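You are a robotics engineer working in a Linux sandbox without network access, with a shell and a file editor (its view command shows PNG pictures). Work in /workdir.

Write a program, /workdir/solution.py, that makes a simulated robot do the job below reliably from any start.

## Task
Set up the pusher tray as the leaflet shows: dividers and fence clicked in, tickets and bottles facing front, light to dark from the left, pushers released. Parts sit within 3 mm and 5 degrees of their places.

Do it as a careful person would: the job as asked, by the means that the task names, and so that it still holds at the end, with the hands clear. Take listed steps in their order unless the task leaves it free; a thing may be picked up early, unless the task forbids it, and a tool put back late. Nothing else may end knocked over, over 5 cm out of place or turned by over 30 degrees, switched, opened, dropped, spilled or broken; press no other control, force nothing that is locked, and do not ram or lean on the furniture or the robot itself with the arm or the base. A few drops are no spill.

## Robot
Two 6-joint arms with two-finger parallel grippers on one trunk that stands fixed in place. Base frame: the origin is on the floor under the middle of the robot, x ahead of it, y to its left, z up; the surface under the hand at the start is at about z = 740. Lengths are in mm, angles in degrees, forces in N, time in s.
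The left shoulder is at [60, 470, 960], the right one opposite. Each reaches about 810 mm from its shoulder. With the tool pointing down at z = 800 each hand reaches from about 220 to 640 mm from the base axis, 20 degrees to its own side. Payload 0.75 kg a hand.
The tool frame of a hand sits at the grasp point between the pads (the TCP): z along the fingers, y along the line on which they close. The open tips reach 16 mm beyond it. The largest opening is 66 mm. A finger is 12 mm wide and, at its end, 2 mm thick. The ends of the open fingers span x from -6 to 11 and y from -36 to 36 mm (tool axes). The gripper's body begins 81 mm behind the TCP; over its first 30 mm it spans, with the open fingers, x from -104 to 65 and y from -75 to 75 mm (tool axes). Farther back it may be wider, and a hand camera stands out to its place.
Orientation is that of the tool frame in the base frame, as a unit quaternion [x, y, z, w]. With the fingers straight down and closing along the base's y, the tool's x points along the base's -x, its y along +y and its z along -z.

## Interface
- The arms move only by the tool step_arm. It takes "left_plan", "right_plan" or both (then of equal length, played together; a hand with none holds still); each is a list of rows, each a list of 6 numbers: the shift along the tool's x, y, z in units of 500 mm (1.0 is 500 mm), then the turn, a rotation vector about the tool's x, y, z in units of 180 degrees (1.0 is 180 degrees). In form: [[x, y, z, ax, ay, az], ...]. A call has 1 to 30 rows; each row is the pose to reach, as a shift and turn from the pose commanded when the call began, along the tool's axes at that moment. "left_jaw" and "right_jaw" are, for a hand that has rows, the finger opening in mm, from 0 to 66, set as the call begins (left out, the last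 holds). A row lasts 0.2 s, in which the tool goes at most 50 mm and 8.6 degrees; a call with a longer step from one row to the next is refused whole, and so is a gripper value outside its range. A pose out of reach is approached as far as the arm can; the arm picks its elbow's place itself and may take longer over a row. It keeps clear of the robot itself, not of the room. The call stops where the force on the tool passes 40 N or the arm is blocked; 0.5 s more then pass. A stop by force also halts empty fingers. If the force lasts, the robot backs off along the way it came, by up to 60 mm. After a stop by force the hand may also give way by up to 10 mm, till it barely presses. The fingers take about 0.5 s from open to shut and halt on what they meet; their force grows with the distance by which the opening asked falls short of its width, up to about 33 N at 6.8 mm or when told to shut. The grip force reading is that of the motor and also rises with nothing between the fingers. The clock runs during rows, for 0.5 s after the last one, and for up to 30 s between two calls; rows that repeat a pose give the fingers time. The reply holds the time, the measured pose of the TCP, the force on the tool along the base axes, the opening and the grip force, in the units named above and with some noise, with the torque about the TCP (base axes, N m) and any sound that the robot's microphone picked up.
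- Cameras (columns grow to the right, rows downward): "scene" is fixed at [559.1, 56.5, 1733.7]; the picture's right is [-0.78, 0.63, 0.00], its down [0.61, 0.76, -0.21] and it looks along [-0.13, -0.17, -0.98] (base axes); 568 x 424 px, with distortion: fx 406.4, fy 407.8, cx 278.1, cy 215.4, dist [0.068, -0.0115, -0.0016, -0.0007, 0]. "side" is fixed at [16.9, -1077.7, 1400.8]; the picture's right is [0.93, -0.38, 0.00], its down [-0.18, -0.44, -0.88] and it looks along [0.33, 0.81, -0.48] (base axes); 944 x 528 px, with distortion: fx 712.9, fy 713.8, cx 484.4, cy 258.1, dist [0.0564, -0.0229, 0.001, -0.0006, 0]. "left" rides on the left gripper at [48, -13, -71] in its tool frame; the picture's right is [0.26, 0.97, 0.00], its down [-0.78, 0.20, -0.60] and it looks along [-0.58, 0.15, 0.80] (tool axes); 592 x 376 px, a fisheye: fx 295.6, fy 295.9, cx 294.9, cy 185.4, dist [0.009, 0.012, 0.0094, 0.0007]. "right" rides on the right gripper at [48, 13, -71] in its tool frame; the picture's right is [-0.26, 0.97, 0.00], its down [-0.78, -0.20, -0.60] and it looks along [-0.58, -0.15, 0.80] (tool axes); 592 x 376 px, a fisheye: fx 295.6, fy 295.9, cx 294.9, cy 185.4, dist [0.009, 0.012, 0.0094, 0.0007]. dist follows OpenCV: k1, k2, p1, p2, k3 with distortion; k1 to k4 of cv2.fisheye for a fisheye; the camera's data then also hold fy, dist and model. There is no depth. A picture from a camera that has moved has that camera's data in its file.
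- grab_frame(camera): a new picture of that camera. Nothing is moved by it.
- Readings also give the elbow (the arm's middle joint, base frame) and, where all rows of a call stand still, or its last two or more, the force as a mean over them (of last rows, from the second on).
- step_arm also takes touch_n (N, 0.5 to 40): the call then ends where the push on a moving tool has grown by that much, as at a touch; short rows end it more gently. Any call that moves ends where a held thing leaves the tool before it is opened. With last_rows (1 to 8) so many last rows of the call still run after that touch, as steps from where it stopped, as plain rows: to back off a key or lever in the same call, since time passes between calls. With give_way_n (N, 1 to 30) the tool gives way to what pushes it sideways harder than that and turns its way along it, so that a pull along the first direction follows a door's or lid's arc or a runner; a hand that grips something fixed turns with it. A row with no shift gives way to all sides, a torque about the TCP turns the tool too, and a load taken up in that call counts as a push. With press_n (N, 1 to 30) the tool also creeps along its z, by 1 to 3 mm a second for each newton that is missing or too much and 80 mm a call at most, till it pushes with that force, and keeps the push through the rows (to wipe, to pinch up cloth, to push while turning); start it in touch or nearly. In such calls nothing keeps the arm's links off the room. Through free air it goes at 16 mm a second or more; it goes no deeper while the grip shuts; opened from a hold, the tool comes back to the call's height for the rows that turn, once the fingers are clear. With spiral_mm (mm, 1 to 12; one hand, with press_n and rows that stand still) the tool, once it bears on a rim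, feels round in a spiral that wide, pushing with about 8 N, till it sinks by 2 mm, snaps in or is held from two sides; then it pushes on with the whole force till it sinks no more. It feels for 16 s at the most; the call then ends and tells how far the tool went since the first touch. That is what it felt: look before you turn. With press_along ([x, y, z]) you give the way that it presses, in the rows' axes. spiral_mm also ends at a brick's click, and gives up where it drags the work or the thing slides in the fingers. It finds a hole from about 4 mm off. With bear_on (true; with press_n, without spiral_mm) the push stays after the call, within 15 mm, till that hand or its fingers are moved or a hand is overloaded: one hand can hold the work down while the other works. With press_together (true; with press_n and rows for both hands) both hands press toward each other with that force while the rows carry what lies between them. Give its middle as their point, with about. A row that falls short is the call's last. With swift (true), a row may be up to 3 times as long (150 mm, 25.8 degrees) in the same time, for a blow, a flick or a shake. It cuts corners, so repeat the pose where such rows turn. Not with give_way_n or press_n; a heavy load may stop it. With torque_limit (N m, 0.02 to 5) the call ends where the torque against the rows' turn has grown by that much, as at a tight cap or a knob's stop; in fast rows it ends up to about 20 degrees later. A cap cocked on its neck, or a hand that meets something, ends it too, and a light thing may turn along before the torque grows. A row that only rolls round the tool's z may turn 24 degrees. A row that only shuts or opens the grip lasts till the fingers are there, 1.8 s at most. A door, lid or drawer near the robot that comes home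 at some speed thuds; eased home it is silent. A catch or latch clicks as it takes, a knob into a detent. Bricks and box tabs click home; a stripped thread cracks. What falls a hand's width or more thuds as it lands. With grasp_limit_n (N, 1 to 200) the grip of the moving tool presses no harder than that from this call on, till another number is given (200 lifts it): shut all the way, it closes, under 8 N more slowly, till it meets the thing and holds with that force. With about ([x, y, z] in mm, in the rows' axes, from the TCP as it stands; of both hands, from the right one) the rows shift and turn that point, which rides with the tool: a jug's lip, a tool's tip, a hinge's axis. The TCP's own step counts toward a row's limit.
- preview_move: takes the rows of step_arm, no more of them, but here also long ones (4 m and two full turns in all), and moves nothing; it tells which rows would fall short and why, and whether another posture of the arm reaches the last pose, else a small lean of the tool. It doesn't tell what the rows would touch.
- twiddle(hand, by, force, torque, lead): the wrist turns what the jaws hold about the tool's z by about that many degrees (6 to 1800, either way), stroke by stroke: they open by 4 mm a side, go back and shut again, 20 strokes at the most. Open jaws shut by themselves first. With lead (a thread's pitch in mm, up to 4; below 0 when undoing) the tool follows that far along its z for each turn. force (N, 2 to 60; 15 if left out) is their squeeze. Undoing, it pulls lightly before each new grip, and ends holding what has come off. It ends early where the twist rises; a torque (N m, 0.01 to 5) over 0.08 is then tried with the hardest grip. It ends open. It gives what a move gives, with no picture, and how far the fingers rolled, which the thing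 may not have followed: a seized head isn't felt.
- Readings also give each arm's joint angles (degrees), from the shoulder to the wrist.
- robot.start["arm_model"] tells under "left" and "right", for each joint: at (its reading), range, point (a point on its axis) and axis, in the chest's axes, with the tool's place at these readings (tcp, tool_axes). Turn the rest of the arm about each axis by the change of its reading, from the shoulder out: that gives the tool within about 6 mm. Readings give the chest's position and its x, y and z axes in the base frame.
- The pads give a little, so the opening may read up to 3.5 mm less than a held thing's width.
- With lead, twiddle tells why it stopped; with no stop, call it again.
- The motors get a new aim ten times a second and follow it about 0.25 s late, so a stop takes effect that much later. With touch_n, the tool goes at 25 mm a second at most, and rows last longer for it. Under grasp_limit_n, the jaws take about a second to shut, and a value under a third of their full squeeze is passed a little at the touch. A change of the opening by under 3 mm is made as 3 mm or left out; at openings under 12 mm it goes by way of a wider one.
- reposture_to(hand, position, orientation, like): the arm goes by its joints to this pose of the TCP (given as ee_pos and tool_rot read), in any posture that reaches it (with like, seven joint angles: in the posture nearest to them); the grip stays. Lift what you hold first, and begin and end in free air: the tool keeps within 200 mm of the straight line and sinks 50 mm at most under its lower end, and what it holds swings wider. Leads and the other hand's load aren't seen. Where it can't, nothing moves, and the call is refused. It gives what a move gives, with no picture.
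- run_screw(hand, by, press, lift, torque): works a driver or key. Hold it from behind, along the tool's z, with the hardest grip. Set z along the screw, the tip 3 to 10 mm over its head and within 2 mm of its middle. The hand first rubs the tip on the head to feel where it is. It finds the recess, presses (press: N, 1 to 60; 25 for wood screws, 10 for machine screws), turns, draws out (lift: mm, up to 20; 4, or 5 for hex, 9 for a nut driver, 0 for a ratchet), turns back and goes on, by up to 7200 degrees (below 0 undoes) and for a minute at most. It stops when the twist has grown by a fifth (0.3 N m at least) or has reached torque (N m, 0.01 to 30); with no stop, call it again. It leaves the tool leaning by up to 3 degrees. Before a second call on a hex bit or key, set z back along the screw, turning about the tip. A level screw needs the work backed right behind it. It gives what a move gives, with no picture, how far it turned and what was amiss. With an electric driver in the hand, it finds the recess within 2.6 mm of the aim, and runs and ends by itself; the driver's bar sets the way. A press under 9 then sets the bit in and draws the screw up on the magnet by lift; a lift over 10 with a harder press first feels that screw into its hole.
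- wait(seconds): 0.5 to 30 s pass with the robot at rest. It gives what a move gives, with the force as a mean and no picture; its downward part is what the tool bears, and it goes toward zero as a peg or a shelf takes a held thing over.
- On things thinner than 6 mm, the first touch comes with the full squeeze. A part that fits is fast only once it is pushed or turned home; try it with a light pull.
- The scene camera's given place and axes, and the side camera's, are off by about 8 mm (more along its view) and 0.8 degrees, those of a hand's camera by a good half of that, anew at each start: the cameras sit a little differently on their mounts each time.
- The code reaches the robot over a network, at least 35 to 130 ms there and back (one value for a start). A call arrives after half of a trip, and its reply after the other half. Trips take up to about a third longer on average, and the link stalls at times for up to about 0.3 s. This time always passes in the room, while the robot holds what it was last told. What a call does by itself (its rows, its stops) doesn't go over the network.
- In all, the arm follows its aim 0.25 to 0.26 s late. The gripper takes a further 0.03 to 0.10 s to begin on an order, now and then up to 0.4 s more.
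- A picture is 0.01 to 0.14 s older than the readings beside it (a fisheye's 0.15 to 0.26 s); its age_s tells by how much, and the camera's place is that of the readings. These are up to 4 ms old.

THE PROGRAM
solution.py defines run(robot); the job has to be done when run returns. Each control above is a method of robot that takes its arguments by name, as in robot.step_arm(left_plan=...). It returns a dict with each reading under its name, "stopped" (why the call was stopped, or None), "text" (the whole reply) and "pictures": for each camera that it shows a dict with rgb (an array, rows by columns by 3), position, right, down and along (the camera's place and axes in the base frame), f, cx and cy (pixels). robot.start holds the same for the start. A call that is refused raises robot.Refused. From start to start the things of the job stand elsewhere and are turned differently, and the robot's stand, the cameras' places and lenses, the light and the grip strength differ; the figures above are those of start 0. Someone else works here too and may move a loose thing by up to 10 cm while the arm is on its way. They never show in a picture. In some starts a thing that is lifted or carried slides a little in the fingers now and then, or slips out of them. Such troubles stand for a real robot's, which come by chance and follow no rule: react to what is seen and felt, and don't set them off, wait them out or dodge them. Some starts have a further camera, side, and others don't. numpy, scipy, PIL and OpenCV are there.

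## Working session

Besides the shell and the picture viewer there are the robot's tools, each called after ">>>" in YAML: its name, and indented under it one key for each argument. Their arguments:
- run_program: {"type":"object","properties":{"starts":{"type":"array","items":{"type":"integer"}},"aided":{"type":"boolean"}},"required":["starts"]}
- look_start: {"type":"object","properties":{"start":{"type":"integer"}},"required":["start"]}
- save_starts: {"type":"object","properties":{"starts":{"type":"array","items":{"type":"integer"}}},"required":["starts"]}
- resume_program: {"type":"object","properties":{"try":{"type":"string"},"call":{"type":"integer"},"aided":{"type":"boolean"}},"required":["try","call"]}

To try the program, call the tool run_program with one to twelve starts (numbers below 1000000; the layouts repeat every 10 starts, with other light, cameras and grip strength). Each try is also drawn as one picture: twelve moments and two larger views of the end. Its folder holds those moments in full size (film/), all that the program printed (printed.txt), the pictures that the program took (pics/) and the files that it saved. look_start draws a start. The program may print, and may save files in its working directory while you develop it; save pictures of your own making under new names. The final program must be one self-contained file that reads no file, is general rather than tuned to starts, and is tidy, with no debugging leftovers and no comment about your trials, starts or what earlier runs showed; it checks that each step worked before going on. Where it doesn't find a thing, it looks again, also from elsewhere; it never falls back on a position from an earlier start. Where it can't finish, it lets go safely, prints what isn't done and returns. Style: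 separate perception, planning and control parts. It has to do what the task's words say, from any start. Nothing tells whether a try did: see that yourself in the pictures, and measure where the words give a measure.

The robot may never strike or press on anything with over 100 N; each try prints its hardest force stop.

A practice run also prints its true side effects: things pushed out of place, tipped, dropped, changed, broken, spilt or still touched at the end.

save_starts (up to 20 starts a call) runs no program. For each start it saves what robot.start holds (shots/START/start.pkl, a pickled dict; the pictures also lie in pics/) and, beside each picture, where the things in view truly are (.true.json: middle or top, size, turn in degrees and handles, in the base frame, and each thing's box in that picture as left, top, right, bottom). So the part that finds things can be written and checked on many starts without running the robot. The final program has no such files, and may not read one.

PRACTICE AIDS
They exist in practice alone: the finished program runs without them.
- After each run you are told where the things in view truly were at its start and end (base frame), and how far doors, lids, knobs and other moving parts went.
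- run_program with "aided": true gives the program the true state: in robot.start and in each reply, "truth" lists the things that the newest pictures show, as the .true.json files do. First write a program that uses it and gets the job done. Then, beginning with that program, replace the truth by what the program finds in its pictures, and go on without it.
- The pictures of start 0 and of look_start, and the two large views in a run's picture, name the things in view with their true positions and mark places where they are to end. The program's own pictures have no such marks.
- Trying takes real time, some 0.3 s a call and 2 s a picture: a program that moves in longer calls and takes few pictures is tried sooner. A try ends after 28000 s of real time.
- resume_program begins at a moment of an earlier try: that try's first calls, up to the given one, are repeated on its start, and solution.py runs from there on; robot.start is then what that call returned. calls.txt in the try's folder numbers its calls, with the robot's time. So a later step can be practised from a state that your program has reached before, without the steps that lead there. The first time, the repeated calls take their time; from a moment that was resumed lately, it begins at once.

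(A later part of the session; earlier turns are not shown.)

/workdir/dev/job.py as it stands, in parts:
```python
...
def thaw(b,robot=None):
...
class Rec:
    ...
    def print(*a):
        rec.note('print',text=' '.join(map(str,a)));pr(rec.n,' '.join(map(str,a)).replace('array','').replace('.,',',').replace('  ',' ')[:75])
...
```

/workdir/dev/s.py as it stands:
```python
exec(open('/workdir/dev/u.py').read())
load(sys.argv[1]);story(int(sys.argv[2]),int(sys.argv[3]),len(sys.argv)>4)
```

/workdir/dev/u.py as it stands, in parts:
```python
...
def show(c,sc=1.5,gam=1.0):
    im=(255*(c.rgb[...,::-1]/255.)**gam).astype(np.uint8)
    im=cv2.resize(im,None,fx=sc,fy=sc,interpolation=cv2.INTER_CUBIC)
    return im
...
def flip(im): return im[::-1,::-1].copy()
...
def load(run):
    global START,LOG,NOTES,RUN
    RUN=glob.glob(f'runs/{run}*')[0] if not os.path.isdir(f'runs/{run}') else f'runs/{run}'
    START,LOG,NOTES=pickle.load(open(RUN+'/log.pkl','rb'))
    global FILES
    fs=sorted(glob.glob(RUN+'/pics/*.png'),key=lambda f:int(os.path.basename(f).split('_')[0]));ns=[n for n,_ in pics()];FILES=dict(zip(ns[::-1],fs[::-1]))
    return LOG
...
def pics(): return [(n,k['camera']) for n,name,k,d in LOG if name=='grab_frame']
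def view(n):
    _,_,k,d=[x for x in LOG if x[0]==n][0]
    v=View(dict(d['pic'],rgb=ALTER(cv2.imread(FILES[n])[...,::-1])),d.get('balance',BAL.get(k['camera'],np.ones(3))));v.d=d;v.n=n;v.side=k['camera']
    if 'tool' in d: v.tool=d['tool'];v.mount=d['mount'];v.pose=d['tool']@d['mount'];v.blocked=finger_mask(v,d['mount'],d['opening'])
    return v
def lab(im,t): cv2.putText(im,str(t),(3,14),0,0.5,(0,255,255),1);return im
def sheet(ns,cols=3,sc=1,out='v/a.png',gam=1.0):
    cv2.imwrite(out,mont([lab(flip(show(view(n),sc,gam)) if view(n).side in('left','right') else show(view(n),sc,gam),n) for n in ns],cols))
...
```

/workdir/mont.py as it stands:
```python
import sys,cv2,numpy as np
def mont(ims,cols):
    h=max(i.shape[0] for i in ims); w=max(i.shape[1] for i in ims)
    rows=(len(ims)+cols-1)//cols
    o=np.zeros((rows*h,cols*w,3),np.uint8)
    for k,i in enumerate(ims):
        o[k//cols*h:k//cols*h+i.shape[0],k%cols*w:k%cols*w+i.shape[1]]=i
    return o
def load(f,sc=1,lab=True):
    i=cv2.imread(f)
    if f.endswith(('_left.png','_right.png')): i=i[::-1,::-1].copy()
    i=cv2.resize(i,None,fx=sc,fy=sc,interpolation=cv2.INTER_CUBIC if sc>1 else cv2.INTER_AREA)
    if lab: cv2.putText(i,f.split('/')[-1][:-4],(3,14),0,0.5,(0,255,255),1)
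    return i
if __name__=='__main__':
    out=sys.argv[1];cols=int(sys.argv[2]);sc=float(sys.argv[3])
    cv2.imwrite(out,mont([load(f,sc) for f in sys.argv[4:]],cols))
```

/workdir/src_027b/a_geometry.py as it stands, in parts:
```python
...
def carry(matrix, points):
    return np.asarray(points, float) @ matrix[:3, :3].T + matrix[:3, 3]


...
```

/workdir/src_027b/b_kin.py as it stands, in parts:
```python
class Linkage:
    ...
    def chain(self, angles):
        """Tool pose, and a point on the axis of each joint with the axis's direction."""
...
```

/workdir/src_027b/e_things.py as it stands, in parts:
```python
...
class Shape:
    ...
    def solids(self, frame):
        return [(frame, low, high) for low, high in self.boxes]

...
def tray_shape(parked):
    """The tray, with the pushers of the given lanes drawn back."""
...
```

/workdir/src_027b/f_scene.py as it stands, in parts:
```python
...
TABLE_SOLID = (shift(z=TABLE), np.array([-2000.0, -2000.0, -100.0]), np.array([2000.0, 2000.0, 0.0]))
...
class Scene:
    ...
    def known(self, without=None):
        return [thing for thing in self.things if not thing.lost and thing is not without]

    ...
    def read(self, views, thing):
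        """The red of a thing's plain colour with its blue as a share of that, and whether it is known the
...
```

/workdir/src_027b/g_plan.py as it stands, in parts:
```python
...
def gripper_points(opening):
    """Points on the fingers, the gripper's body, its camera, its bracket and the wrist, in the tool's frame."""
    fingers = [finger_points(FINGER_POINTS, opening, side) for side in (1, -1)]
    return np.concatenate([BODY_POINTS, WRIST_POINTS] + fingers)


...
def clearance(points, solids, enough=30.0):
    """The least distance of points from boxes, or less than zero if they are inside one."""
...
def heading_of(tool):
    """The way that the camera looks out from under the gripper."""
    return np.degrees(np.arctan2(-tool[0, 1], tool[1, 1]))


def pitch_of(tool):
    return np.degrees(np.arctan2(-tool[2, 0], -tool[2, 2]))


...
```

>>> run_program:
  starts: [5058,121,124,126,129,131,133,138]
  aided: true

```text
start 5058: the program ran to its end; ended at 1615 s after 903 calls; force stops 0; side effects: none; picture: runs/028_start5058/film.png
truly, at the start (base frame, mm): pusher tray middle [447.0, -39.0, 749.0], turned -95.0 degrees; ivory price ticket middle [298.0, 194.0, 766.0], turned -83.0 degrees; flat ivory foundation bottle middle [345.0, -237.0, 787.0], turned -97.0 degrees; flat ivory foundation bottle middle [420.0, -399.0, 787.0], turned -93.0 degrees; flat ivory foundation bottle middle [549.0, -327.0, 787.0], turned -87.0 degrees; tan price ticket middle [307.0, 124.0, 766.0], turned -83.0 degrees; flat tan foundation bottle middle [282.0, -222.0, 787.0], turned -90.0 degrees; flat tan foundation bottle middle [405.0, -206.0, 787.0], turned -73.0 degrees; flat tan foundation bottle middle [472.0, -320.0, 787.0], turned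 -71.0 degrees; cocoa price ticket middle [290.0, 263.0, 766.0], turned -83.0 degrees; flat cocoa foundation bottle middle [302.0, -410.0, 787.0], turned -83.0 degrees; flat cocoa foundation bottle middle [341.0, -318.0, 787.0], turned -68.0 degrees; flat cocoa foundation bottle middle [464.0, -195.0, 787.0], turned -66.0 degrees; lane divider middle [480.0, 287.0, 759.0], turned -86.0 degrees; lane divider middle [537.0, 236.0, 759.0], turned -80.0 degrees; lane divider middle [476.0, 145.0, 759.0], turned -95.0 degrees
truly, at the end (base frame, mm): pusher tray middle [447.0, -39.0, 749.0], turned -95.0 degrees; ivory price ticket middle [353.0, 22.0, 767.0], turned -95.0 degrees; flat ivory foundation bottle middle [389.0, 18.0, 805.0], turned -95.0 degrees; flat ivory foundation bottle middle [441.0, 13.0, 805.0], turned -95.0 degrees; flat ivory foundation bottle middle [415.0, 15.0, 805.0], turned -95.0 degrees; tan price ticket middle [348.0, -30.0, 767.0], turned -95.0 degrees; flat tan foundation bottle middle [436.0, -38.0, 805.0], turned -95.0 degrees; flat tan foundation bottle middle [385.0, -34.0, 805.0], turned -95.0 degrees; flat tan foundation bottle middle [410.0, -37.0, 805.0], turned -95.0 degrees; cocoa price ticket middle [344.0, -81.0, 767.0], turned -95.0 degrees; flat cocoa foundation bottle middle [406.0, -88.0, 805.0], turned -95.0 degrees; flat cocoa foundation bottle middle [432.0, -91.0, 805.0], turned -95.0 degrees; flat cocoa foundation bottle middle [380.0, -86.0, 805.0], turned -95.0 degrees; lane divider middle [471.0, 37.0, 771.0], turned -95.0 degrees; lane divider middle [466.0, -15.0, 771.0], turned -95.0 degrees; lane divider middle [461.0, -66.0, 771.0], turned -95.0 degrees
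376 DROP tan bottle [ 433. -200. 790.]
378 Trouble: made-up slip
394 find tan bottle (([ 436, -211, 787.]), 0, 28)
495 DROP tan bottle [ 302. -215. 793.]
497 Trouble: made-up slip
513 find tan bottle (([ 323, -147, 753.]), 90, -150)
559 DROP cocoa bottle [ 324. -306. 829.]
561 Trouble: made-up slip
573 find cocoa bottle LOST [ 276. -214. 755.]
583 find cocoa bottle (([ 277, -213, 753.]), 92, -59)
631 DROP ivory bottle [ 386. -402. 790.]
633 Trouble: made-up slip
648 find ivory bottle (([ 407, -476, 763.]), 89, 26)
calls 903 cpu 256

start 121: the program ran to its end; ended at 1929 s after 965 calls; force stops 0; side effects: none; picture: runs/028_start121/film.png
truly, at the start (base frame, mm): pusher tray middle [400.0, -94.0, 749.0], turned -91.0 degrees; ivory price ticket middle [275.0, 124.0, 766.0], turned -89.0 degrees; flat ivory foundation bottle middle [328.0, -238.0, 787.0], turned -90.0 degrees; flat ivory foundation bottle middle [414.0, -375.0, 787.0], turned -122.0 degrees; flat ivory foundation bottle middle [469.0, -305.0, 787.0], turned -82.0 degrees; tan price ticket middle [276.0, 54.0, 766.0], turned -89.0 degrees; flat tan foundation bottle middle [270.0, -233.0, 787.0], turned -82.0 degrees; flat tan foundation bottle middle [401.0, -229.0, 787.0], turned -79.0 degrees; flat tan foundation bottle middle [514.0, -396.0, 787.0], turned -90.0 degrees; cocoa price ticket middle [274.0, 194.0, 766.0], turned -89.0 degrees; flat cocoa foundation bottle middle [326.0, -333.0, 787.0], turned -106.0 degrees; flat cocoa foundation bottle middle [385.0, -299.0, 787.0], turned -80.0 degrees; flat cocoa foundation bottle middle [518.0, -233.0, 787.0], turned -83.0 degrees; lane divider middle [542.0, 259.0, 759.0], turned -88.0 degrees; lane divider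 middle [597.0, 192.0, 759.0], turned -96.0 degrees; lane divider middle [547.0, 145.0, 759.0], turned -92.0 degrees
truly, at the end (base frame, mm): pusher tray middle [400.0, -94.0, 749.0], turned -91.0 degrees; ivory price ticket middle [302.0, -40.0, 767.0], turned -91.0 degrees; flat ivory foundation bottle middle [340.0, -40.0, 805.0], turned -91.0 degrees; flat ivory foundation bottle middle [395.0, -40.0, 805.0], turned -91.0 degrees; flat ivory foundation bottle middle [367.0, -42.0, 805.0], turned -92.0 degrees; tan price ticket middle [301.0, -92.0, 767.0], turned -91.0 degrees; flat tan foundation bottle middle [339.0, -93.0, 805.0], turned -91.0 degrees; flat tan foundation bottle middle [371.0, -221.0, 761.0], turned 26.0 degrees; flat tan foundation bottle middle [366.0, -93.0, 805.0], turned -92.0 degrees; cocoa price ticket middle [301.0, -144.0, 767.0], turned -91.0 degrees; flat cocoa foundation bottle middle [337.0, -145.0, 805.0], turned -91.0 degrees; flat cocoa foundation bottle middle [333.0, -227.0, 766.0], turned -68.0 degrees; flat cocoa foundation bottle middle [364.0, -145.0, 805.0], turned -91.0 degrees; lane divider middle [418.0, -16.0, 771.0], turned -91.0 degrees; lane divider middle [418.0, -68.0, 771.0], turned -91.0 degrees; lane divider middle [417.0, -120.0, 771.0], turned -91.0 degrees
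289 high ivory ticket 10.2
415 DROP tan bottle [ 397. -217. 805.]
417 Trouble: made-up slip
430 find tan bottle LOST [ 432. -222. 763.]
441 find tan bottle (([ 455, -244, 763.]), 91, 47)
487 DROP cocoa bottle [ 357. -283. 808.]
489 Trouble: made-up slip
501 find cocoa bottle LOST [ 333. -226. 766.]
511 find cocoa bottle (([ 332, -226, 766.]), 86, 24)
634 DROP ivory bottle [ 418. -398. 788.]
636 Trouble: made-up slip
651 find ivory bottle LOST [ 354. -460. 755.]
661 find ivory bottle (([ 354, -461, 754.]), 91, -61)
673 Trouble: the cocoa bottle is not where it was
688 find cocoa bottle (([ 332, -226, 766.]), 86, 24)
781 DROP tan bottle [ 396. -275. 810.]
783 Trouble: made-up slip
796 find tan bottle LOST [ 367. -224. 766.]
807 find tan bottle LOST [ 368. -223. 761.]
817 find tan bottle LOST [ 367. -225. 768.]
827 find tan bottle (([ 367, -224, 763.]), 78, 118)
831 Trouble: the cocoa bottle is not where it was
849 find cocoa bottle LOST [ 329. -227. 767.]
859 find cocoa bottle LOST None
869 find cocoa bottle LOST [582. -80. 795.]
879 find cocoa bottle LOST None
890 find cocoa bottle LOST None
902 find cocoa bottle LOST [ 329. -227. 766.]
912 find cocoa bottle LOST [ 328. -227. 764.]
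912 Trouble: the cocoa bottle cannot be found
924 find cocoa bottle LOST [ 329. -227. 768.]
934 find cocoa bottle LOST None
944 find cocoa bottle LOST [ 329. -227. 769.]
954 find cocoa bottle LOST None
965 find cocoa bottle LOST [659. 12. 765.]
965 , in guesses
    likely_places(views, shape if standing else shape.whole, frame, size, yaws, 2, 4.0, 2.2,
    ~~~~~~~~~~~~~^^^^^^^^^^^^^^^^^^^^^^^^^^^^^^^^^^^^^^^^^^^^^^^^^^^^^^^^^^^^^^^^^^^^^^^^^^^
                  self.solids()[1:] if shape is not TICKET else (), rest) if support > 0.1]
                  ^^^^^^^^^^^^^^^^^^^^^^^^^^^^^^^^^^^^^^^^^^^^^^^^^^^^^^^
  File "solution.py", line 763, in likely_places
    xs, ys = sweeps[0][:2]
             ~~~~~~^^^
IndexError: list index out of range

calls 965 cpu 497

start 124: the program ran to its end; ended at 1692 s after 957 calls; force stops 0; side effects: none; picture: runs/028_start124/film.png
truly, at the start (base frame, mm): pusher tray middle [384.0, -68.0, 749.0], turned -79.0 degrees; ivory price ticket middle [301.0, 195.0, 766.0], turned -107.0 degrees; flat ivory foundation bottle middle [347.0, -238.0, 787.0], turned -78.0 degrees; flat ivory foundation bottle middle [422.0, -378.0, 787.0], turned -70.0 degrees; flat ivory foundation bottle middle [503.0, -308.0, 787.0], turned -68.0 degrees; tan price ticket middle [280.0, 129.0, 766.0], turned -107.0 degrees; flat tan foundation bottle middle [321.0, -319.0, 787.0], turned -89.0 degrees; flat tan foundation bottle middle [446.0, -242.0, 787.0], turned -71.0 degrees; flat tan foundation bottle middle [541.0, -413.0, 787.0], turned -75.0 degrees; cocoa price ticket middle [321.0, 262.0, 766.0], turned -107.0 degrees; flat cocoa foundation bottle middle [289.0, -403.0, 787.0], turned -110.0 degrees; flat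 cocoa foundation bottle middle [383.0, -307.0, 787.0], turned -81.0 degrees; flat cocoa foundation bottle middle [508.0, -244.0, 787.0], turned -93.0 degrees; lane divider middle [552.0, 285.0, 759.0], turned -101.0 degrees; lane divider middle [569.0, 211.0, 759.0], turned -73.0 degrees; lane divider middle [522.0, 138.0, 759.0], turned -87.0 degrees
truly, at the end (base frame, mm): pusher tray middle [384.0, -68.0, 749.0], turned -79.0 degrees; ivory price ticket middle [278.0, -34.0, 767.0], turned -79.0 degrees; flat ivory foundation bottle middle [338.0, -23.0, 805.0], turned -79.0 degrees; flat ivory foundation bottle middle [313.0, -29.0, 805.0], turned -79.0 degrees; flat ivory foundation bottle middle [363.0, -17.0, 805.0], turned -79.0 degrees; tan price ticket middle [286.0, -86.0, 767.0], turned -79.0 degrees; flat tan foundation bottle middle [348.0, -75.0, 805.0], turned -79.0 degrees; flat tan foundation bottle middle [323.0, -81.0, 805.0], turned -79.0 degrees; flat tan foundation bottle middle [374.0, -71.0, 805.0], turned -79.0 degrees; cocoa price ticket middle [297.0, -137.0, 767.0], turned -79.0 degrees; flat cocoa foundation bottle middle [358.0, -128.0, 805.0], turned -79.0 degrees; flat cocoa foundation bottle middle [332.0, -132.0, 805.0], turned -79.0 degrees; flat cocoa foundation bottle middle [383.0, -121.0, 805.0], turned -79.0 degrees; lane divider middle [386.0, 12.0, 771.0], turned -79.0 degrees; lane divider middle [396.0, -39.0, 771.0], turned -79.0 degrees; lane divider middle [405.0, -90.0, 771.0], turned -79.0 degrees
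380 DROP ivory bottle [ 328. -234. 824.]
382 Trouble: made-up slip
394 find ivory bottle (([ 300, -210, 754.]), 90, 135)
414 DROP ivory bottle [ 513. -282. 811.]
416 Trouble: made-up slip
428 find ivory bottle (([ 454, -335, 757.]), 93, -16)
554 DROP cocoa bottle [ 501. -208. 800.]
556 Trouble: made-up slip
569 find cocoa bottle (([ 423, -193, 754.]), 91, -31)
740 Trouble: the ivory bottle is not where it was
756 find ivory bottle (([ 455, -336, 754.]), 91, -85)
801 DROP ivory bottle [ 327. -240. 795.]
803 Trouble: made-up slip
818 find ivory bottle (([ 326, -240, 787.]), 0, 20)
calls 957 cpu 262

start 126: the program ran to its end; ended at 1554 s after 885 calls; force stops 0; side effects: none; picture: runs/028_start126/film.png
truly, at the start (base frame, mm): pusher tray middle [372.0, -61.0, 749.0], turned -99.0 degrees; ivory price ticket middle [258.0, 217.0, 766.0], turned -89.0 degrees; flat ivory foundation bottle middle [343.0, -220.0, 787.0], turned -63.0 degrees; flat ivory foundation bottle middle [423.0, -405.0, 787.0], turned -73.0 degrees; flat ivory foundation bottle middle [574.0, -331.0, 787.0], turned -111.0 degrees; tan price ticket middle [259.0, 147.0, 766.0], turned -89.0 degrees; flat tan foundation bottle middle [277.0, -334.0, 787.0], turned -115.0 degrees; flat tan foundation bottle middle [438.0, -231.0, 787.0], turned -87.0 degrees; flat tan foundation bottle middle [513.0, -381.0, 787.0], turned -121.0 degrees; cocoa price ticket middle [257.0, 287.0, 766.0], turned -89.0 degrees; flat cocoa foundation bottle middle [298.0, -415.0, 787.0], turned -99.0 degrees; flat cocoa foundation bottle middle [357.0, -298.0, 787.0], turned -73.0 degrees; flat cocoa foundation bottle middle [526.0, -232.0, 787.0], turned -129.0 degrees; lane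 divider middle [594.0, 273.0, 759.0], turned -67.0 degrees; lane divider middle [545.0, 205.0, 759.0], turned -90.0 degrees; lane divider middle [468.0, 149.0, 759.0], turned -87.0 degrees
truly, at the end (base frame, mm): pusher tray middle [372.0, -61.0, 749.0], turned -99.0 degrees; ivory price ticket middle [281.0, 5.0, 767.0], turned -99.0 degrees; flat ivory foundation bottle middle [317.0, -1.0, 805.0], turned -99.0 degrees; flat ivory foundation bottle middle [369.0, -8.0, 805.0], turned -99.0 degrees; flat ivory foundation bottle middle [343.0, -4.0, 805.0], turned -99.0 degrees; tan price ticket middle [274.0, -45.0, 767.0], turned -99.0 degrees; flat tan foundation bottle middle [335.0, -55.0, 805.0], turned -99.0 degrees; flat tan foundation bottle middle [310.0, -50.0, 805.0], turned -99.0 degrees; flat tan foundation bottle middle [361.0, -61.0, 805.0], turned -99.0 degrees; cocoa price ticket middle [266.0, -96.0, 767.0], turned -99.0 degrees; flat cocoa foundation bottle middle [353.0, -112.0, 805.0], turned -99.0 degrees; flat cocoa foundation bottle middle [302.0, -104.0, 805.0], turned -99.0 degrees; flat cocoa foundation bottle middle [328.0, -107.0, 805.0], turned -99.0 degrees; lane divider middle [400.0, 14.0, 771.0], turned -99.0 degrees; lane divider middle [392.0, -37.0, 771.0], turned -99.0 degrees; lane divider middle [384.0, -89.0, 771.0], turned -99.0 degrees
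257 high cocoa ticket 10.4
263 high cocoa ticket 8.1
491 DROP ivory bottle [ 424. -381. 803.]
493 Trouble: made-up slip
506 find ivory bottle LOST [ 387. -288. 753.]
517 find ivory bottle (([ 386, -289, 754.]), 90, 22)
537 DROP tan bottle [ 503. -364. 820.]
539 Trouble: made-up slip
552 find tan bottle (([ 558, -276, 754.]), 90, -14)
574 DROP cocoa bottle [ 314. -426. 788.]
576 Trouble: made-up slip
592 find cocoa bottle LOST [ 336. -511. 754.]
603 find cocoa bottle (([ 336, -510, 755.]), 93, -25)
640 DROP ivory bottle [ 344. -199. 802.]
642 Trouble: made-up slip
654 find ivory bottle (([ 344, -201, 787.]), 0, -14)
calls 885 cpu 230

start 129: the program ran to its end; ended at 2154 s after 1084 calls; force stops 0; side effects: none; picture: runs/028_start129/film.png
truly, at the start (base frame, mm): pusher tray middle [397.0, -43.0, 749.0], turned -89.0 degrees; ivory price ticket middle [301.0, 175.0, 766.0], turned -104.0 degrees; flat ivory foundation bottle middle [293.0, -212.0, 787.0], turned -87.0 degrees; flat ivory foundation bottle middle [408.0, -379.0, 787.0], turned -107.0 degrees; flat ivory foundation bottle middle [500.0, -312.0, 787.0], turned -115.0 degrees; tan price ticket middle [283.0, 107.0, 766.0], turned -104.0 degrees; flat tan foundation bottle middle [332.0, -314.0, 787.0], turned -102.0 degrees; flat tan foundation bottle middle [357.0, -209.0, 787.0], turned -87.0 degrees; flat tan foundation bottle middle [569.0, -364.0, 787.0], turned -73.0 degrees; cocoa price ticket middle [318.0, 243.0, 766.0], turned -104.0 degrees; flat cocoa foundation bottle middle [299.0, -408.0, 787.0], turned -115.0 degrees; flat cocoa foundation bottle middle [418.0, -186.0, 787.0], turned -104.0 degrees; flat cocoa foundation bottle middle [414.0,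 -266.0, 787.0], turned -105.0 degrees; lane divider middle [495.0, 308.0, 759.0], turned -97.0 degrees; lane divider middle [571.0, 232.0, 759.0], turned -63.0 degrees; lane divider middle [505.0, 155.0, 759.0], turned -90.0 degrees
truly, at the end (base frame, mm): pusher tray middle [396.0, -43.0, 749.0], turned -90.0 degrees; ivory price ticket middle [297.0, 9.0, 767.0], turned -89.0 degrees; flat ivory foundation bottle middle [334.0, 8.0, 805.0], turned -90.0 degrees; flat ivory foundation bottle middle [385.0, 9.0, 805.0], turned -90.0 degrees; flat ivory foundation bottle middle [360.0, 8.0, 805.0], turned -90.0 degrees; tan price ticket middle [297.0, -43.0, 767.0], turned -90.0 degrees; flat tan foundation bottle middle [360.0, -44.0, 805.0], turned -90.0 degrees; flat tan foundation bottle middle [334.0, -45.0, 805.0], turned 90.0 degrees; flat tan foundation bottle middle [386.0, -43.0, 805.0], turned -90.0 degrees; cocoa price ticket middle [297.0, -96.0, 767.0], turned -90.0 degrees; flat cocoa foundation bottle middle [386.0, -97.0, 805.0], turned -90.0 degrees; flat cocoa foundation bottle middle [334.0, -95.0, 805.0], turned -90.0 degrees; flat cocoa foundation bottle middle [360.0, -96.0, 805.0], turned -90.0 degrees; lane divider middle [413.0, 35.0, 771.0], turned -90.0 degrees; lane divider middle [413.0, -17.0, 771.0], turned -90.0 degrees; lane divider middle [413.0, -69.0, 771.0], turned -90.0 degrees
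334 DROP ivory bottle [ 306. -196. 833.]
336 Trouble: made-up slip
349 find ivory bottle (([ 381, -218, 787.]), 0, -42)
349 find tan bottle LOST [ 364. -171. 765.]
360 find tan bottle LOST [ 365. -171. 764.]
370 find tan bottle LOST [ 367. -172. 761.]
381 find tan bottle LOST [ 366. -170. 762.]
392 find tan bottle LOST None
404 find tan bottle LOST [ 369. -166. 768.]
415 find tan bottle (([ 365, -171, 770.]), 87, 88)
425 Trouble: the right arm was stopped: stopped in row 5 (right hand): the held
438 find ivory bottle LOST [ 527. -246. 762.]
449 find ivory bottle (([ 526, -247, 763.]), 91, -19)
469 DROP ivory bottle [ 431. -369. 811.]
471 Trouble: made-up slip
484 find ivory bottle (([ 461, -277, 753.]), 90, 7)
610 DROP tan bottle [ 569. -340. 814.]
612 Trouble: made-up slip
624 find tan bottle (([ 570, -265, 764.]), 88, 31)
665 Trouble: the ivory bottle is not where it was
681 find ivory bottle LOST [ 366. -170. 762.]
692 find ivory bottle LOST [ 366. -170. 763.]
702 find ivory bottle LOST [ 366. -172. 769.]
713 find ivory bottle LOST [ 366. -170. 762.]
724 find ivory bottle LOST None
736 find ivory bottle (([ 366, -170, 761.]), 83, 48)
819 Trouble: the right arm was stopped: stopped in row 6 (right hand): the held
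835 find ivory bottle (([ 462, -277, 753.]), 90, -39)
977 Trouble: the right arm was stopped: stopped in row 6 (right hand): the held
993 find ivory bottle (([ 423, -186, 787.]), 0, -59)
calls 1084 cpu 516

start 131: the program ran to its end; ended at 1951 s after 1069 calls; force stops 0; side effects: none; picture: runs/028_start131/film.png
truly, at the start (base frame, mm): pusher tray middle [400.0, -94.0, 749.0], turned -91.0 degrees; ivory price ticket middle [275.0, 124.0, 766.0], turned -89.0 degrees; flat ivory foundation bottle middle [328.0, -238.0, 787.0], turned -90.0 degrees; flat ivory foundation bottle middle [414.0, -375.0, 787.0], turned -122.0 degrees; flat ivory foundation bottle middle [469.0, -305.0, 787.0], turned -82.0 degrees; tan price ticket middle [276.0, 54.0, 766.0], turned -89.0 degrees; flat tan foundation bottle middle [270.0, -233.0, 787.0], turned -82.0 degrees; flat tan foundation bottle middle [401.0, -229.0, 787.0], turned -79.0 degrees; flat tan foundation bottle middle [514.0, -396.0, 787.0], turned -90.0 degrees; cocoa price ticket middle [274.0, 194.0, 766.0], turned -89.0 degrees; flat cocoa foundation bottle middle [326.0, -333.0, 787.0], turned -106.0 degrees; flat cocoa foundation bottle middle [385.0, -299.0, 787.0], turned -80.0 degrees; flat cocoa foundation bottle middle [518.0, -233.0, 787.0], turned -83.0 degrees; lane divider middle [542.0, 259.0, 759.0], turned -88.0 degrees; lane divider middle [597.0, 192.0, 759.0], turned -96.0 degrees; lane divider middle [547.0, 145.0, 759.0], turned -92.0 degrees
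truly, at the end (base frame, mm): pusher tray middle [400.0, -93.0, 749.0], turned -91.0 degrees; ivory price ticket middle [302.0, -40.0, 767.0], turned -91.0 degrees; flat ivory foundation bottle middle [365.0, -39.0, 805.0], turned -91.0 degrees; flat ivory foundation bottle middle [339.0, -42.0, 805.0], turned -91.0 degrees; flat ivory foundation bottle middle [390.0, -42.0, 805.0], turned -91.0 degrees; tan price ticket middle [301.0, -92.0, 767.0], turned -91.0 degrees; flat tan foundation bottle middle [390.0, -94.0, 805.0], turned -91.0 degrees; flat tan foundation bottle middle [338.0, -94.0, 805.0], turned -91.0 degrees; flat tan foundation bottle middle [364.0, -92.0, 805.0], turned -91.0 degrees; cocoa price ticket middle [301.0, -144.0, 767.0], turned -91.0 degrees; flat cocoa foundation bottle middle [389.0, -145.0, 805.0], turned -91.0 degrees; flat cocoa foundation bottle middle [337.0, -146.0, 805.0], turned -91.0 degrees; flat cocoa foundation bottle middle [363.0, -145.0, 805.0], turned -91.0 degrees; lane divider middle [418.0, -16.0, 771.0], turned -91.0 degrees; lane divider middle [418.0, -68.0, 771.0], turned -91.0 degrees; lane divider middle [417.0, -120.0, 771.0], turned -91.0 degrees
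388 DROP ivory bottle [ 333. -221. 802.]
390 Trouble: made-up slip
403 find ivory bottle LOST [ 373. -233. 784.]
414 find ivory bottle (([ 363, -234, 788.]), 24, -11)
434 DROP ivory bottle [ 450. -296. 807.]
436 Trouble: made-up slip
449 find ivory bottle LOST [ 431. -234. 766.]
460 find ivory bottle (([ 430, -233, 767.]), 85, 9)
558 DROP tan bottle [ 280. -243. 825.]
560 Trouble: made-up slip
573 find tan bottle (([ 376, -245, 753.]), 91, -88)
573 find ivory bottle (([ 265, -294, 754.]), 91, -37)
737 Trouble: the ivory bottle is not where it was
753 find ivory bottle (([ 439, -238, 762.]), 90, 13)
842 DROP tan bottle [ 335. -262. 795.]
844 Trouble: made-up slip
856 find tan bottle (([ 267, -320, 754.]), 90, -47)
875 Trouble: the right arm was stopped: stopped in row 6 (right hand): the held
891 find tan bottle (([ 268, -316, 754.]), 91, 162)
calls 1069 cpu 353

start 133: the program ran to its end; ended at 1582 s after 927 calls; force stops 1, the hardest at 40 N; side effects: none; picture: runs/028_start133/film.png
truly, at the start (base frame, mm): pusher tray middle [394.0, -65.0, 749.0], turned -100.0 degrees; ivory price ticket middle [291.0, 188.0, 766.0], turned -102.0 degrees; flat ivory foundation bottle middle [347.0, -225.0, 787.0], turned -86.0 degrees; flat ivory foundation bottle middle [443.0, -378.0, 787.0], turned -77.0 degrees; flat ivory foundation bottle middle [473.0, -309.0, 787.0], turned -88.0 degrees; tan price ticket middle [276.0, 120.0, 766.0], turned -102.0 degrees; flat tan foundation bottle middle [325.0, -305.0, 787.0], turned -84.0 degrees; flat tan foundation bottle middle [432.0, -238.0, 787.0], turned -86.0 degrees; flat tan foundation bottle middle [585.0, -370.0, 787.0], turned -76.0 degrees; cocoa price ticket middle [305.0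, 257.0, 766.0], turned -102.0 degrees; flat cocoa foundation bottle middle [281.0, -333.0, 787.0], turned -90.0 degrees; flat cocoa foundation bottle middle [373.0, -350.0, 787.0], turned -96.0 degrees; flat cocoa foundation bottle middle [516.0, -225.0, 787.0], turned -78.0 degrees; lane divider middle [427.0, 309.0, 759.0], turned -89.0 degrees; lane divider middle [504.0, 236.0, 759.0], turned -99.0 degrees; lane divider middle [494.0, 154.0, 759.0], turned -89.0 degrees
truly, at the end (base frame, mm): pusher tray middle [394.0, -65.0, 749.0], turned -100.0 degrees; ivory price ticket middle [306.0, 4.0, 767.0], turned -100.0 degrees; flat ivory foundation bottle middle [342.0, -2.0, 805.0], turned -100.0 degrees; flat ivory foundation bottle middle [393.0, -12.0, 805.0], turned -100.0 degrees; flat ivory foundation bottle middle [367.0, -8.0, 805.0], turned -100.0 degrees; tan price ticket middle [297.0, -47.0, 767.0], turned -100.0 degrees; flat tan foundation bottle middle [358.0, -60.0, 805.0], turned -100.0 degrees; flat tan foundation bottle middle [333.0, -54.0, 805.0], turned -100.0 degrees; flat tan foundation bottle middle [384.0, -65.0, 805.0], turned -100.0 degrees; cocoa price ticket middle [288.0, -100.0, 767.0], turned -100.0 degrees; flat cocoa foundation bottle middle [324.0, -104.0, 805.0], turned -100.0 degrees; flat cocoa foundation bottle middle [349.0, -111.0, 805.0], turned -100.0 degrees; flat cocoa foundation bottle middle [375.0, -116.0, 805.0], turned -100.0 degrees; lane divider middle [425.0, 8.0, 771.0], turned -100.0 degrees; lane divider middle [416.0, -43.0, 771.0], turned -100.0 degrees; lane divider middle [407.0, -94.0, 771.0], turned -100.0 degrees
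379 DROP cocoa bottle [ 503. -207. 793.]
381 Trouble: made-up slip
397 find cocoa bottle (([ 573, -171, 754.]), 91, -48)
495 DROP cocoa bottle [ 352. -339. 821.]
497 Trouble: made-up slip
510 find cocoa bottle (([ 411, -251, 754.]), 91, 155)
555 DROP tan bottle [ 601. -356. 800.]
557 Trouble: made-up slip
569 find tan bottle (([ 596, -292, 764.]), 90, 16)
656 Trouble: the right arm was stopped: stopped in row 6 (right hand): the forc
704 DROP cocoa bottle [ 329. -233. 816.]
706 Trouble: made-up slip
718 find cocoa bottle LOST [ 320. -186. 760.]
728 find cocoa bottle LOST [ 319. -187. 763.]
738 find cocoa bottle (([ 319, -187, 763.]), 82, 98)
calls 927 cpu 275

start 138: the program ran to its end; ended at 1794 s after 991 calls; force stops 0; side effects: none; picture: runs/028_start138/film.png
truly, at the start (base frame, mm): pusher tray middle [447.0, -39.0, 749.0], turned -95.0 degrees; ivory price ticket middle [298.0, 194.0, 766.0], turned -83.0 degrees; flat ivory foundation bottle middle [345.0, -237.0, 787.0], turned -97.0 degrees; flat ivory foundation bottle middle [420.0, -399.0, 787.0], turned -93.0 degrees; flat ivory foundation bottle middle [549.0, -327.0, 787.0], turned -87.0 degrees; tan price ticket middle [307.0, 124.0, 766.0], turned -83.0 degrees; flat tan foundation bottle middle [282.0, -222.0, 787.0], turned -90.0 degrees; flat tan foundation bottle middle [405.0, -206.0, 787.0], turned -73.0 degrees; flat tan foundation bottle middle [472.0, -320.0, 787.0], turned -71.0 degrees; cocoa price ticket middle [290.0, 263.0, 766.0], turned -83.0 degrees; flat cocoa foundation bottle middle [302.0, -410.0, 787.0], turned -83.0 degrees; flat cocoa foundation bottle middle [341.0, -318.0, 787.0], turned -68.0 degrees; flat cocoa foundation bottle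 middle [464.0, -195.0, 787.0], turned -66.0 degrees; lane divider middle [480.0, 287.0, 759.0], turned -86.0 degrees; lane divider middle [537.0, 236.0, 759.0], turned -80.0 degrees; lane divider middle [476.0, 145.0, 759.0], turned -95.0 degrees
truly, at the end (base frame, mm): pusher tray middle [447.0, -39.0, 749.0], turned -95.0 degrees; ivory price ticket middle [353.0, 23.0, 767.0], turned -95.0 degrees; flat ivory foundation bottle middle [441.0, 13.0, 805.0], turned -95.0 degrees; flat ivory foundation bottle middle [416.0, 18.0, 805.0], turned -95.0 degrees; flat ivory foundation bottle middle [389.0, 18.0, 805.0], turned -95.0 degrees; tan price ticket middle [348.0, -29.0, 767.0], turned -95.0 degrees; flat tan foundation bottle middle [410.0, -37.0, 805.0], turned -95.0 degrees; flat tan foundation bottle middle [437.0, -36.0, 805.0], turned -95.0 degrees; flat tan foundation bottle middle [385.0, -34.0, 805.0], turned -95.0 degrees; cocoa price ticket middle [343.0, -81.0, 767.0], turned -95.0 degrees; flat cocoa foundation bottle middle [432.0, -90.0, 805.0], turned -95.0 degrees; flat cocoa foundation bottle middle [405.0, -89.0, 805.0], turned -95.0 degrees; flat cocoa foundation bottle middle [380.0, -86.0, 805.0], turned -95.0 degrees; lane divider middle [471.0, 37.0, 771.0], turned -95.0 degrees; lane divider middle [466.0, -14.0, 771.0], turned -96.0 degrees; lane divider middle [461.0, -66.0, 771.0], turned -95.0 degrees
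354 DROP ivory bottle [ 330. -246. 788.]
356 Trouble: made-up slip
371 find ivory bottle (([ 344, -330, 788.]), 0, 30)
371 find cocoa bottle (([ 268, -298, 755.]), 89, -17)
419 DROP tan bottle [ 381. -217. 828.]
421 Trouble: made-up slip
434 find tan bottle (([ 340, -231, 754.]), 91, -47)
434 find tan bottle LOST [ 262. -221. 756.]
445 find tan bottle (([ 230, -215, 755.]), 91, -59)
574 DROP cocoa bottle [ 276. -408. 806.]
576 Trouble: made-up slip
588 find cocoa bottle LOST [ 295. -339. 765.]
599 find cocoa bottle (([ 296, -340, 765.]), 92, -19)
665 DROP cocoa bottle [ 360. -250. 797.]
667 Trouble: made-up slip
680 find cocoa bottle (([ 422, -315, 763.]), 91, 37)
calls 991 cpu 304
```

```bash
cd /workdir && python3 dev/s.py 028_start133 640 660 m | cut -c1-220; echo; python3 dev/s.py 028_start129 415 1084 | grep -E 'PICK|PRINT|stopped' | cut -c1-160
```

```text
640 ['follow', 'move'] 435.1 -246.7 790.6 miss -1.1 -0.3 -0.3 F 1.1 0.6 2.3 w 44.6  
641    bottle look_at_load 0.47/103 | d 1.8 -0.3 -0.3 -0.2 -1.5 0.0 | err 
641    bottle look_at_load 0.48/103 | d 1.9 -0.3 -0.3 -0.2 -1.6 -0.0 | err 
642 ['follow', 'move'] 436.3 -246.0 780.2 miss 0.1 0.5 -0.8 F -5.9 -2.6 2.3 w 44.6  
643 ['follow', 'move'] 437.3 -246.1 765.3 miss 1.1 0.3 1.8 F -1.3 0.6 3.5 w 44.6  
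644 ['press', 'set_down'] 437.6 -246.2 765.2  F 0.6 -0.4 4.5 w 44.6  
645 ['press', 'let_go'] 437.0 -246.5 765.0  F -1.8 -1.3 -1.4 w 44.6  
646 ['grip', 'let_go'] 436.9 -246.1 765.2  F -2.2 -0.8 -0.8 w 56.4  
647 ['follow', 'move'] 436.9 -244.8 800.3 miss 0.0 1.3 1.1 F 0.1 0.2 -5.8 w 56.4  
648 ['follow', 'move'] 426.8 -311.6 840.2 miss 1.1 -0.7 0.1 F 7.3 2.7 -3.8 w 65.3  
649    bottle measure 0.71/108 | d -0.4 -1.0 0.0 -0.5 0.1 0.0 | err 
649 PICK right cocoa bottle -> table p60 h-0 431.1 -281.5 752.7
650 ['follow', 'move'] 443.7 -201.1 836.4 miss -0.7 1.0 1.5 F -8.1 -7.8 1.8 w 65.3  
651    bottle measure 0.64/112 | d -0.3 -0.7 -0.6 0.4 -0.0 -0.0 | err 
652 ['grip', 'pick'] 443.7 -201.1 836.4  F -7.8 -7.9 1.2 w 65.3  
653 ['follow', 'move'] 441.5 -230.1 795.3 miss 0.3 -2.4 1.0 F 1.1 1.4 2.1 w 65.3  
654    bottle measure 0.69/216 | d 0.1 0.1 -0.3 -0.1 0.0 0.0 | err 
655 ['follow', 'move'] 441.5 -228.1 783.1 miss 0.6 -0.2 1.0 F -7.8 -7.5 2.8 w 56.4  
656 ['follow', 'move'] 445.7 -227.9 778.8  F -20.3 -19.7 24.3 w 56.4  stopped in row 6 (right hand): the force on the tool passed its limit at 40 N (the readings are from after the stop); th
656 PRINT Trouble: the right arm was stopped: stopped in row 6 (right hand): the force on the tool passed its limit at 40 N (the readings are from after the stop); the commanded pose is now the measured one
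657 ['grip', 'free_hand'] 444.9 -227.7 779.0  F -1.8 -1.5 2.3 w 64.4  
658 ['follow', 'move'] 450.5 -224.2 821.0 miss 5.6 3.6 12.0 F 0.7 0.1 -5.2 w 64.4  
659 ['follow', 'move'] 453.2 -222.5 896.5 miss 2.7 1.6 11.5 F 0.9 0.4 -4.7 w 64.4  
660 ['follow', 'move'] 326.2 -400.9 1063.4 miss -3.8 -0.9 3.4 F 6.3 1.9 2.9 w 64.4  

415 PRINT find tan bottle (array([ 365., -171.,  770.]), 87, 88)
415 PICK right ivory bottle -> ivory bottle 1 p15 h-0 503.1 -311.2 740.0
425 ['follow', 'move'] 504.0 -312.4 904.1  F -9.8 -4.7 0.4 w 0.0  stopped in row 5 (right hand): the held thing left the tool; the commanded pose is now the mea
425 PRINT Trouble: the right arm was stopped: stopped in row 5 (right hand): the held thing left the tool; the commanded pose is now the measured one
438 PRINT find ivory bottle LOST [ 527. -246.  762.]
449 PRINT find ivory bottle (array([ 526., -247.,  763.]), 91, -19)
459 PICK right ivory bottle -> ivory bottle 1 p15 h-0 411.6 -378.8 740.0
469 PRINT DROP ivory bottle [ 431. -369.  811.]
471 PRINT Trouble: made-up slip
484 PRINT find ivory bottle (array([ 461., -277.,  753.]), 90, 7)
496 PICK right tan bottle -> tan bottle 1 p-0 h-10 380.5 -218.0 740.7
522 PICK right cocoa bottle -> cocoa bottle 1 p-0 h-0 420.9 -185.3 740.0
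548 PICK right tan bottle -> tan bottle 2 p-0 h-0 334.8 -313.8 740.0
574 PICK right cocoa bottle -> cocoa bottle 2 p-0 h-0 416.9 -266.6 740.0
600 PICK right tan bottle -> tan bottle 3 p5 h-0 572.3 -362.6 740.0
610 PRINT DROP tan bottle [ 569. -340.  814.]
612 PRINT Trouble: made-up slip
624 PRINT find tan bottle (array([ 570., -265.,  764.]), 88, 31)
634 PICK right cocoa bottle -> cocoa bottle 3 p-0 h-0 302.2 -408.0 740.0
660 PICK right ivory bottle -> table p90 h-0 333.7 -204.6 767.5
665 PRINT Trouble: the ivory bottle is not where it was
681 PRINT find ivory bottle LOST [ 366. -170.  762.]
692 PRINT find ivory bottle LOST [ 366. -170.  763.]
702 PRINT find ivory bottle LOST [ 366. -172.  769.]
713 PRINT find ivory bottle LOST [ 366. -170.  762.]
724 PRINT find ivory bottle LOST None
736 PRINT find ivory bottle (array([ 366., -170.,  761.]), 83, 48)
736 PICK right ivory bottle -> table p90 h-0 335.1 -203.4 755.0
759 PICK right ivory bottle -> table p75 h-0 377.7 -201.0 751.7
783 PICK right ivory bottle -> ivory bottle 1 p15 h-0 297.0 -212.9 741.2
810 PICK right ivory bottle -> table p90 h180 439.6 -318.2 753.7
819 ['follow', 'move'] 458.1 -283.9 790.9  F -1.2 -0.5 -5.3 w 0.0  stopped in row 6 (right hand): the held thing left the tool; the commanded pose is now the me
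819 PRINT Trouble: the right arm was stopped: stopped in row 6 (right hand): the held thing left the tool; the commanded pose is now the measured one
835 PRINT find ivory bottle (array([ 462., -277.,  753.]), 90, -39)
845 PICK right tan bottle -> table p60 h90 593.3 -304.6 762.5
869 PICK right tan bottle -> tan bottle 3 p5 h10 296.8 -213.0 739.9
895 PICK right ivory bottle -> table p75 h90 511.0 -290.5 763.3
918 PICK right ivory bottle -> ivory bottle 2 p15 h10 297.1 -209.6 739.1
944 PICK right ivory bottle -> table p60 h180 440.5 -317.6 752.8
967 PICK right ivory bottle -> ivory bottle 3 p20 h10 421.2 -185.1 739.7
977 ['follow', 'move'] 422.0 -189.0 859.6  F -0.8 -0.2 -5.7 w 0.0  stopped in row 6 (right hand): the held thing left the tool; the commanded pose is now the me
977 PRINT Trouble: the right arm was stopped: stopped in row 6 (right hand): the held thing left the tool; the commanded pose is now the measured one
993 PRINT find ivory bottle (array([ 423., -186.,  787.]), 0, -59)
1005 PICK right ivory bottle -> ivory bottle 3 p25 h-0 422.1 -185.3 740.8
```

```bash
cd /workdir && python3 dev/s.py 028_start121 661 850 | grep -E 'PICK|PRINT|stopped' | cut -c1-160; cat > dev/n39.py <<'X'
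exec(open('/workdir/dev/u.py').read())
load(sys.argv[1]);a,b=int(sys.argv[2]),int(sys.argv[3]);ns=[n for n,c in pics() if a<=n<=b];print(ns);sheet(ns[:int(sys.argv[4]) if len(sys.argv)>4 else 6],3,1)
X
python3 dev/n39.py 028_start121 828 859
```

```text
661 PRINT find ivory bottle (array([ 354., -461.,  754.]), 91, -61)
671 PICK right cocoa bottle -> table p90 h90 351.1 -268.0 763.0
673 PRINT Trouble: the cocoa bottle is not where it was
688 PRINT find cocoa bottle (array([ 332., -226.,  766.]), 86, 24)
698 PICK right ivory bottle -> table p-45 h-0 371.2 -417.9 754.8
721 PICK right ivory bottle -> ivory bottle 3 p5 h10 324.2 -334.7 740.4
747 PICK right tan bottle -> table p-45 h90 420.8 -212.2 763.9
770 PICK right tan bottle -> tan bottle 3 p-0 h-10 382.2 -302.4 740.5
781 PRINT DROP tan bottle [ 396. -275.  810.]
783 PRINT Trouble: made-up slip
796 PRINT find tan bottle LOST [ 367. -224.  766.]
807 PRINT find tan bottle LOST [ 368. -223.  761.]
817 PRINT find tan bottle LOST [ 367. -225.  768.]
827 PRINT find tan bottle (array([ 367., -224.,  763.]), 78, 118)
827 PICK right cocoa bottle -> table p-75 h-120 351.2 -268.2 762.9
831 PRINT Trouble: the cocoa bottle is not where it was
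849 PRINT find cocoa bottle LOST [ 329. -227.  767.]
[831, 841, 843, 845, 847, 849, 851, 853, 855, 857, 859]
```

View /workdir/v/a.png

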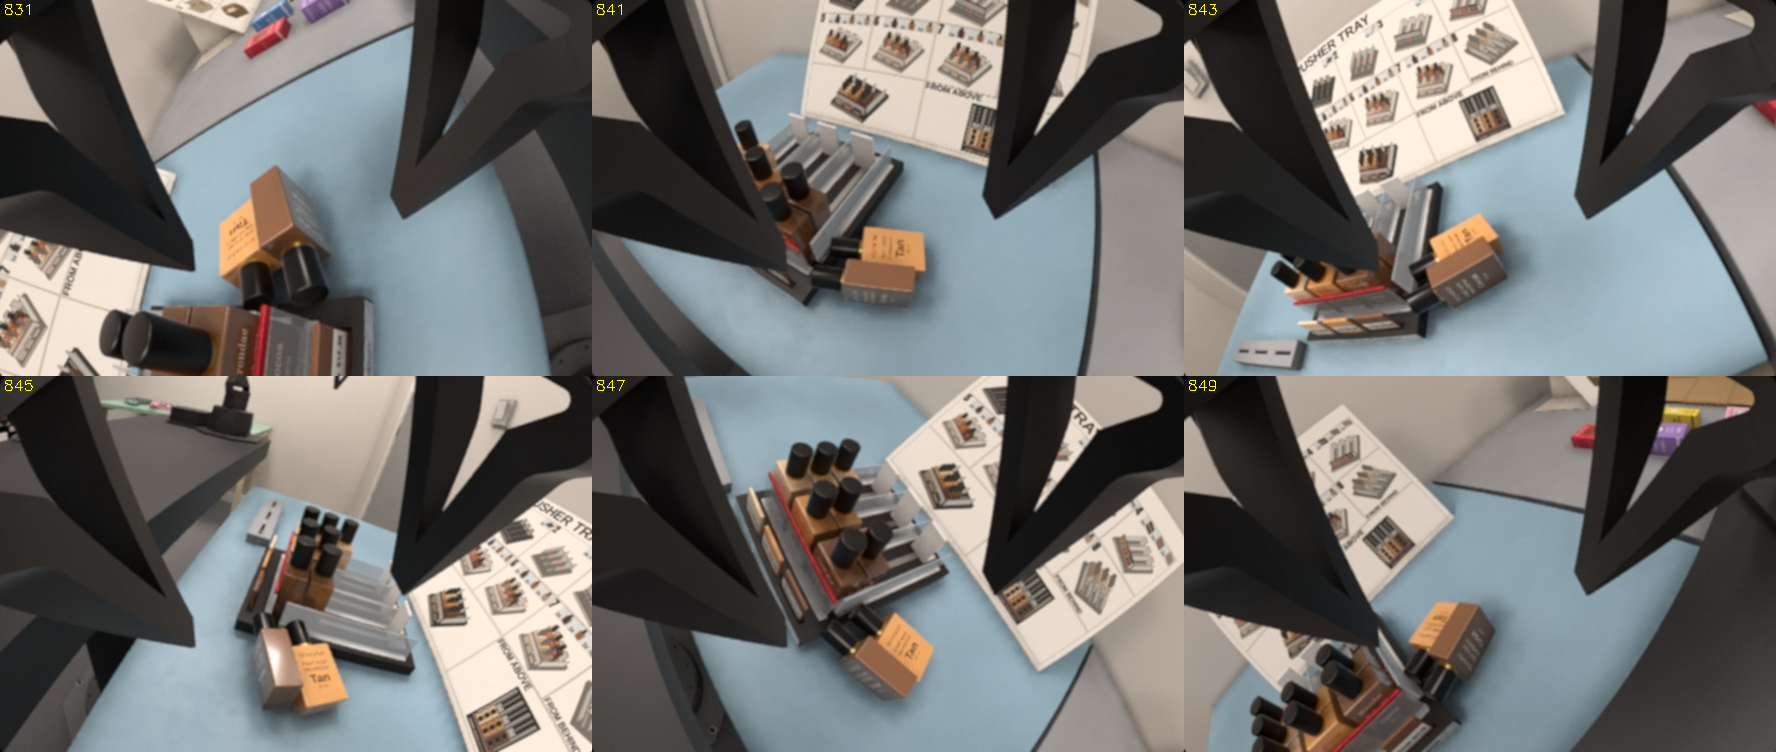

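```bash
cd /workdir && cat > dev/n40.py <<'X'
exec(open('/workdir/dev/u.py').read())
load('028_start133');ims=[lab(flip(show(view(n),1)),n) for n in (651,654)]
print([(n) for n,c in pics() if 656<n<690])
j=thaw([x for x in NOTES if x[1]=='check recover 4'][-1][2]['state']);S=j.scene;h=j.hands[1]
T=[d for n,_,_,d in LOG if n==656][0]['tool'];print(T.round(2),pitch_of(T),heading_of(T))
P=carry(T,gripper_points(56.4))
for t in S.known(): 
    c=clearance(P,t.shape.solids(t.pose))
    if c<30: print(t,t.slot and t.slot.name,t.middle,c)
print('tray',clearance(P,S.tray_shape.solids(S.tray)),'fix',clearance(P,S.fixtures),'table',clearance(P,[TABLE_SOLID]))
print([ (d['right_elbow'],d['right_joint angles']) for n,_,_,d in LOG if n==656], h.links.chain(h.angles)[1])
ims.append(lab(flip(show(view([n for n,c in pics() if n>656][0]),1)),'after'))
load('028_start129');print([(n,k) for n,t,k in NOTES if t=='identify'][:2]);ns=[n for n,c in pics() if 484<n<505];print(ns)
ims+=[lab(flip(show(view(n),1)),n) for n in ns[:3]]
cv2.imwrite('v/a.png',mont(ims,3))
X
python3 dev/n40.py
```

```text
[663, 665, 667, 669, 672, 674, 677, 684]
[[  -0.14   -0.99   -0.08  445.73]
 [  -0.86    0.16   -0.49 -227.89]
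 [   0.49    0.     -0.87  778.85]
 [   0.      0.      0.      1.  ]] -29.503022591121006 80.90297730843886
ivory bottle ivory bottle 3 [403.91 -10.76 804.25] 24.55688092665799
cocoa bottle None [ 439.37 -236.87  752.83] 1.3090207921686385
cocoa bottle cocoa bottle 2 [ 358.42 -108.39  804.25] 22.098352545267936
divider divider 2 [421.11 -40.16 771.  ] 26.377203333085504
tray -1.5846188312325324 fix 30.0 table 23.417560205417885
[([262.9, -294.0, 1106.1], [40.8, 50.3, 0.0, 70.4, -21.2, 85.1, -34.8])] [[  60.08 -470.58  911.55]
 [  59.95 -470.55  959.55]
 [ 264.79 -296.59 1105.5 ]
 [ 395.6  -186.   1003.88]
 [ 461.3  -130.42  952.82]
 [ 453.12 -181.27  861.53]]
[(268, {'thing': 'tan ticket', 'pose': array([[ -0.24,   0.97,   0.  , 285.88],
       [ -0.97,  -0.24,  -0.  , 108.67],
       [ -0.  ,   0.  ,   1.  , 745.  ],
       [  0.  ,   0.  ,   0.  ,   1.  ]])}), (321, {'thing': 'ivory bottle', 'pose': array([[   1.  ,   -0.04,    0.  ,  296.33],
       [   0.04,    1.  ,    0.  , -212.19],
       [   0.  ,    0.  ,    1.  ,  740.  ],
       [   0.  ,    0.  ,    0.  ,    1.  ]])})]
[486, 488, 490, 492, 494, 496, 498, 501]
```

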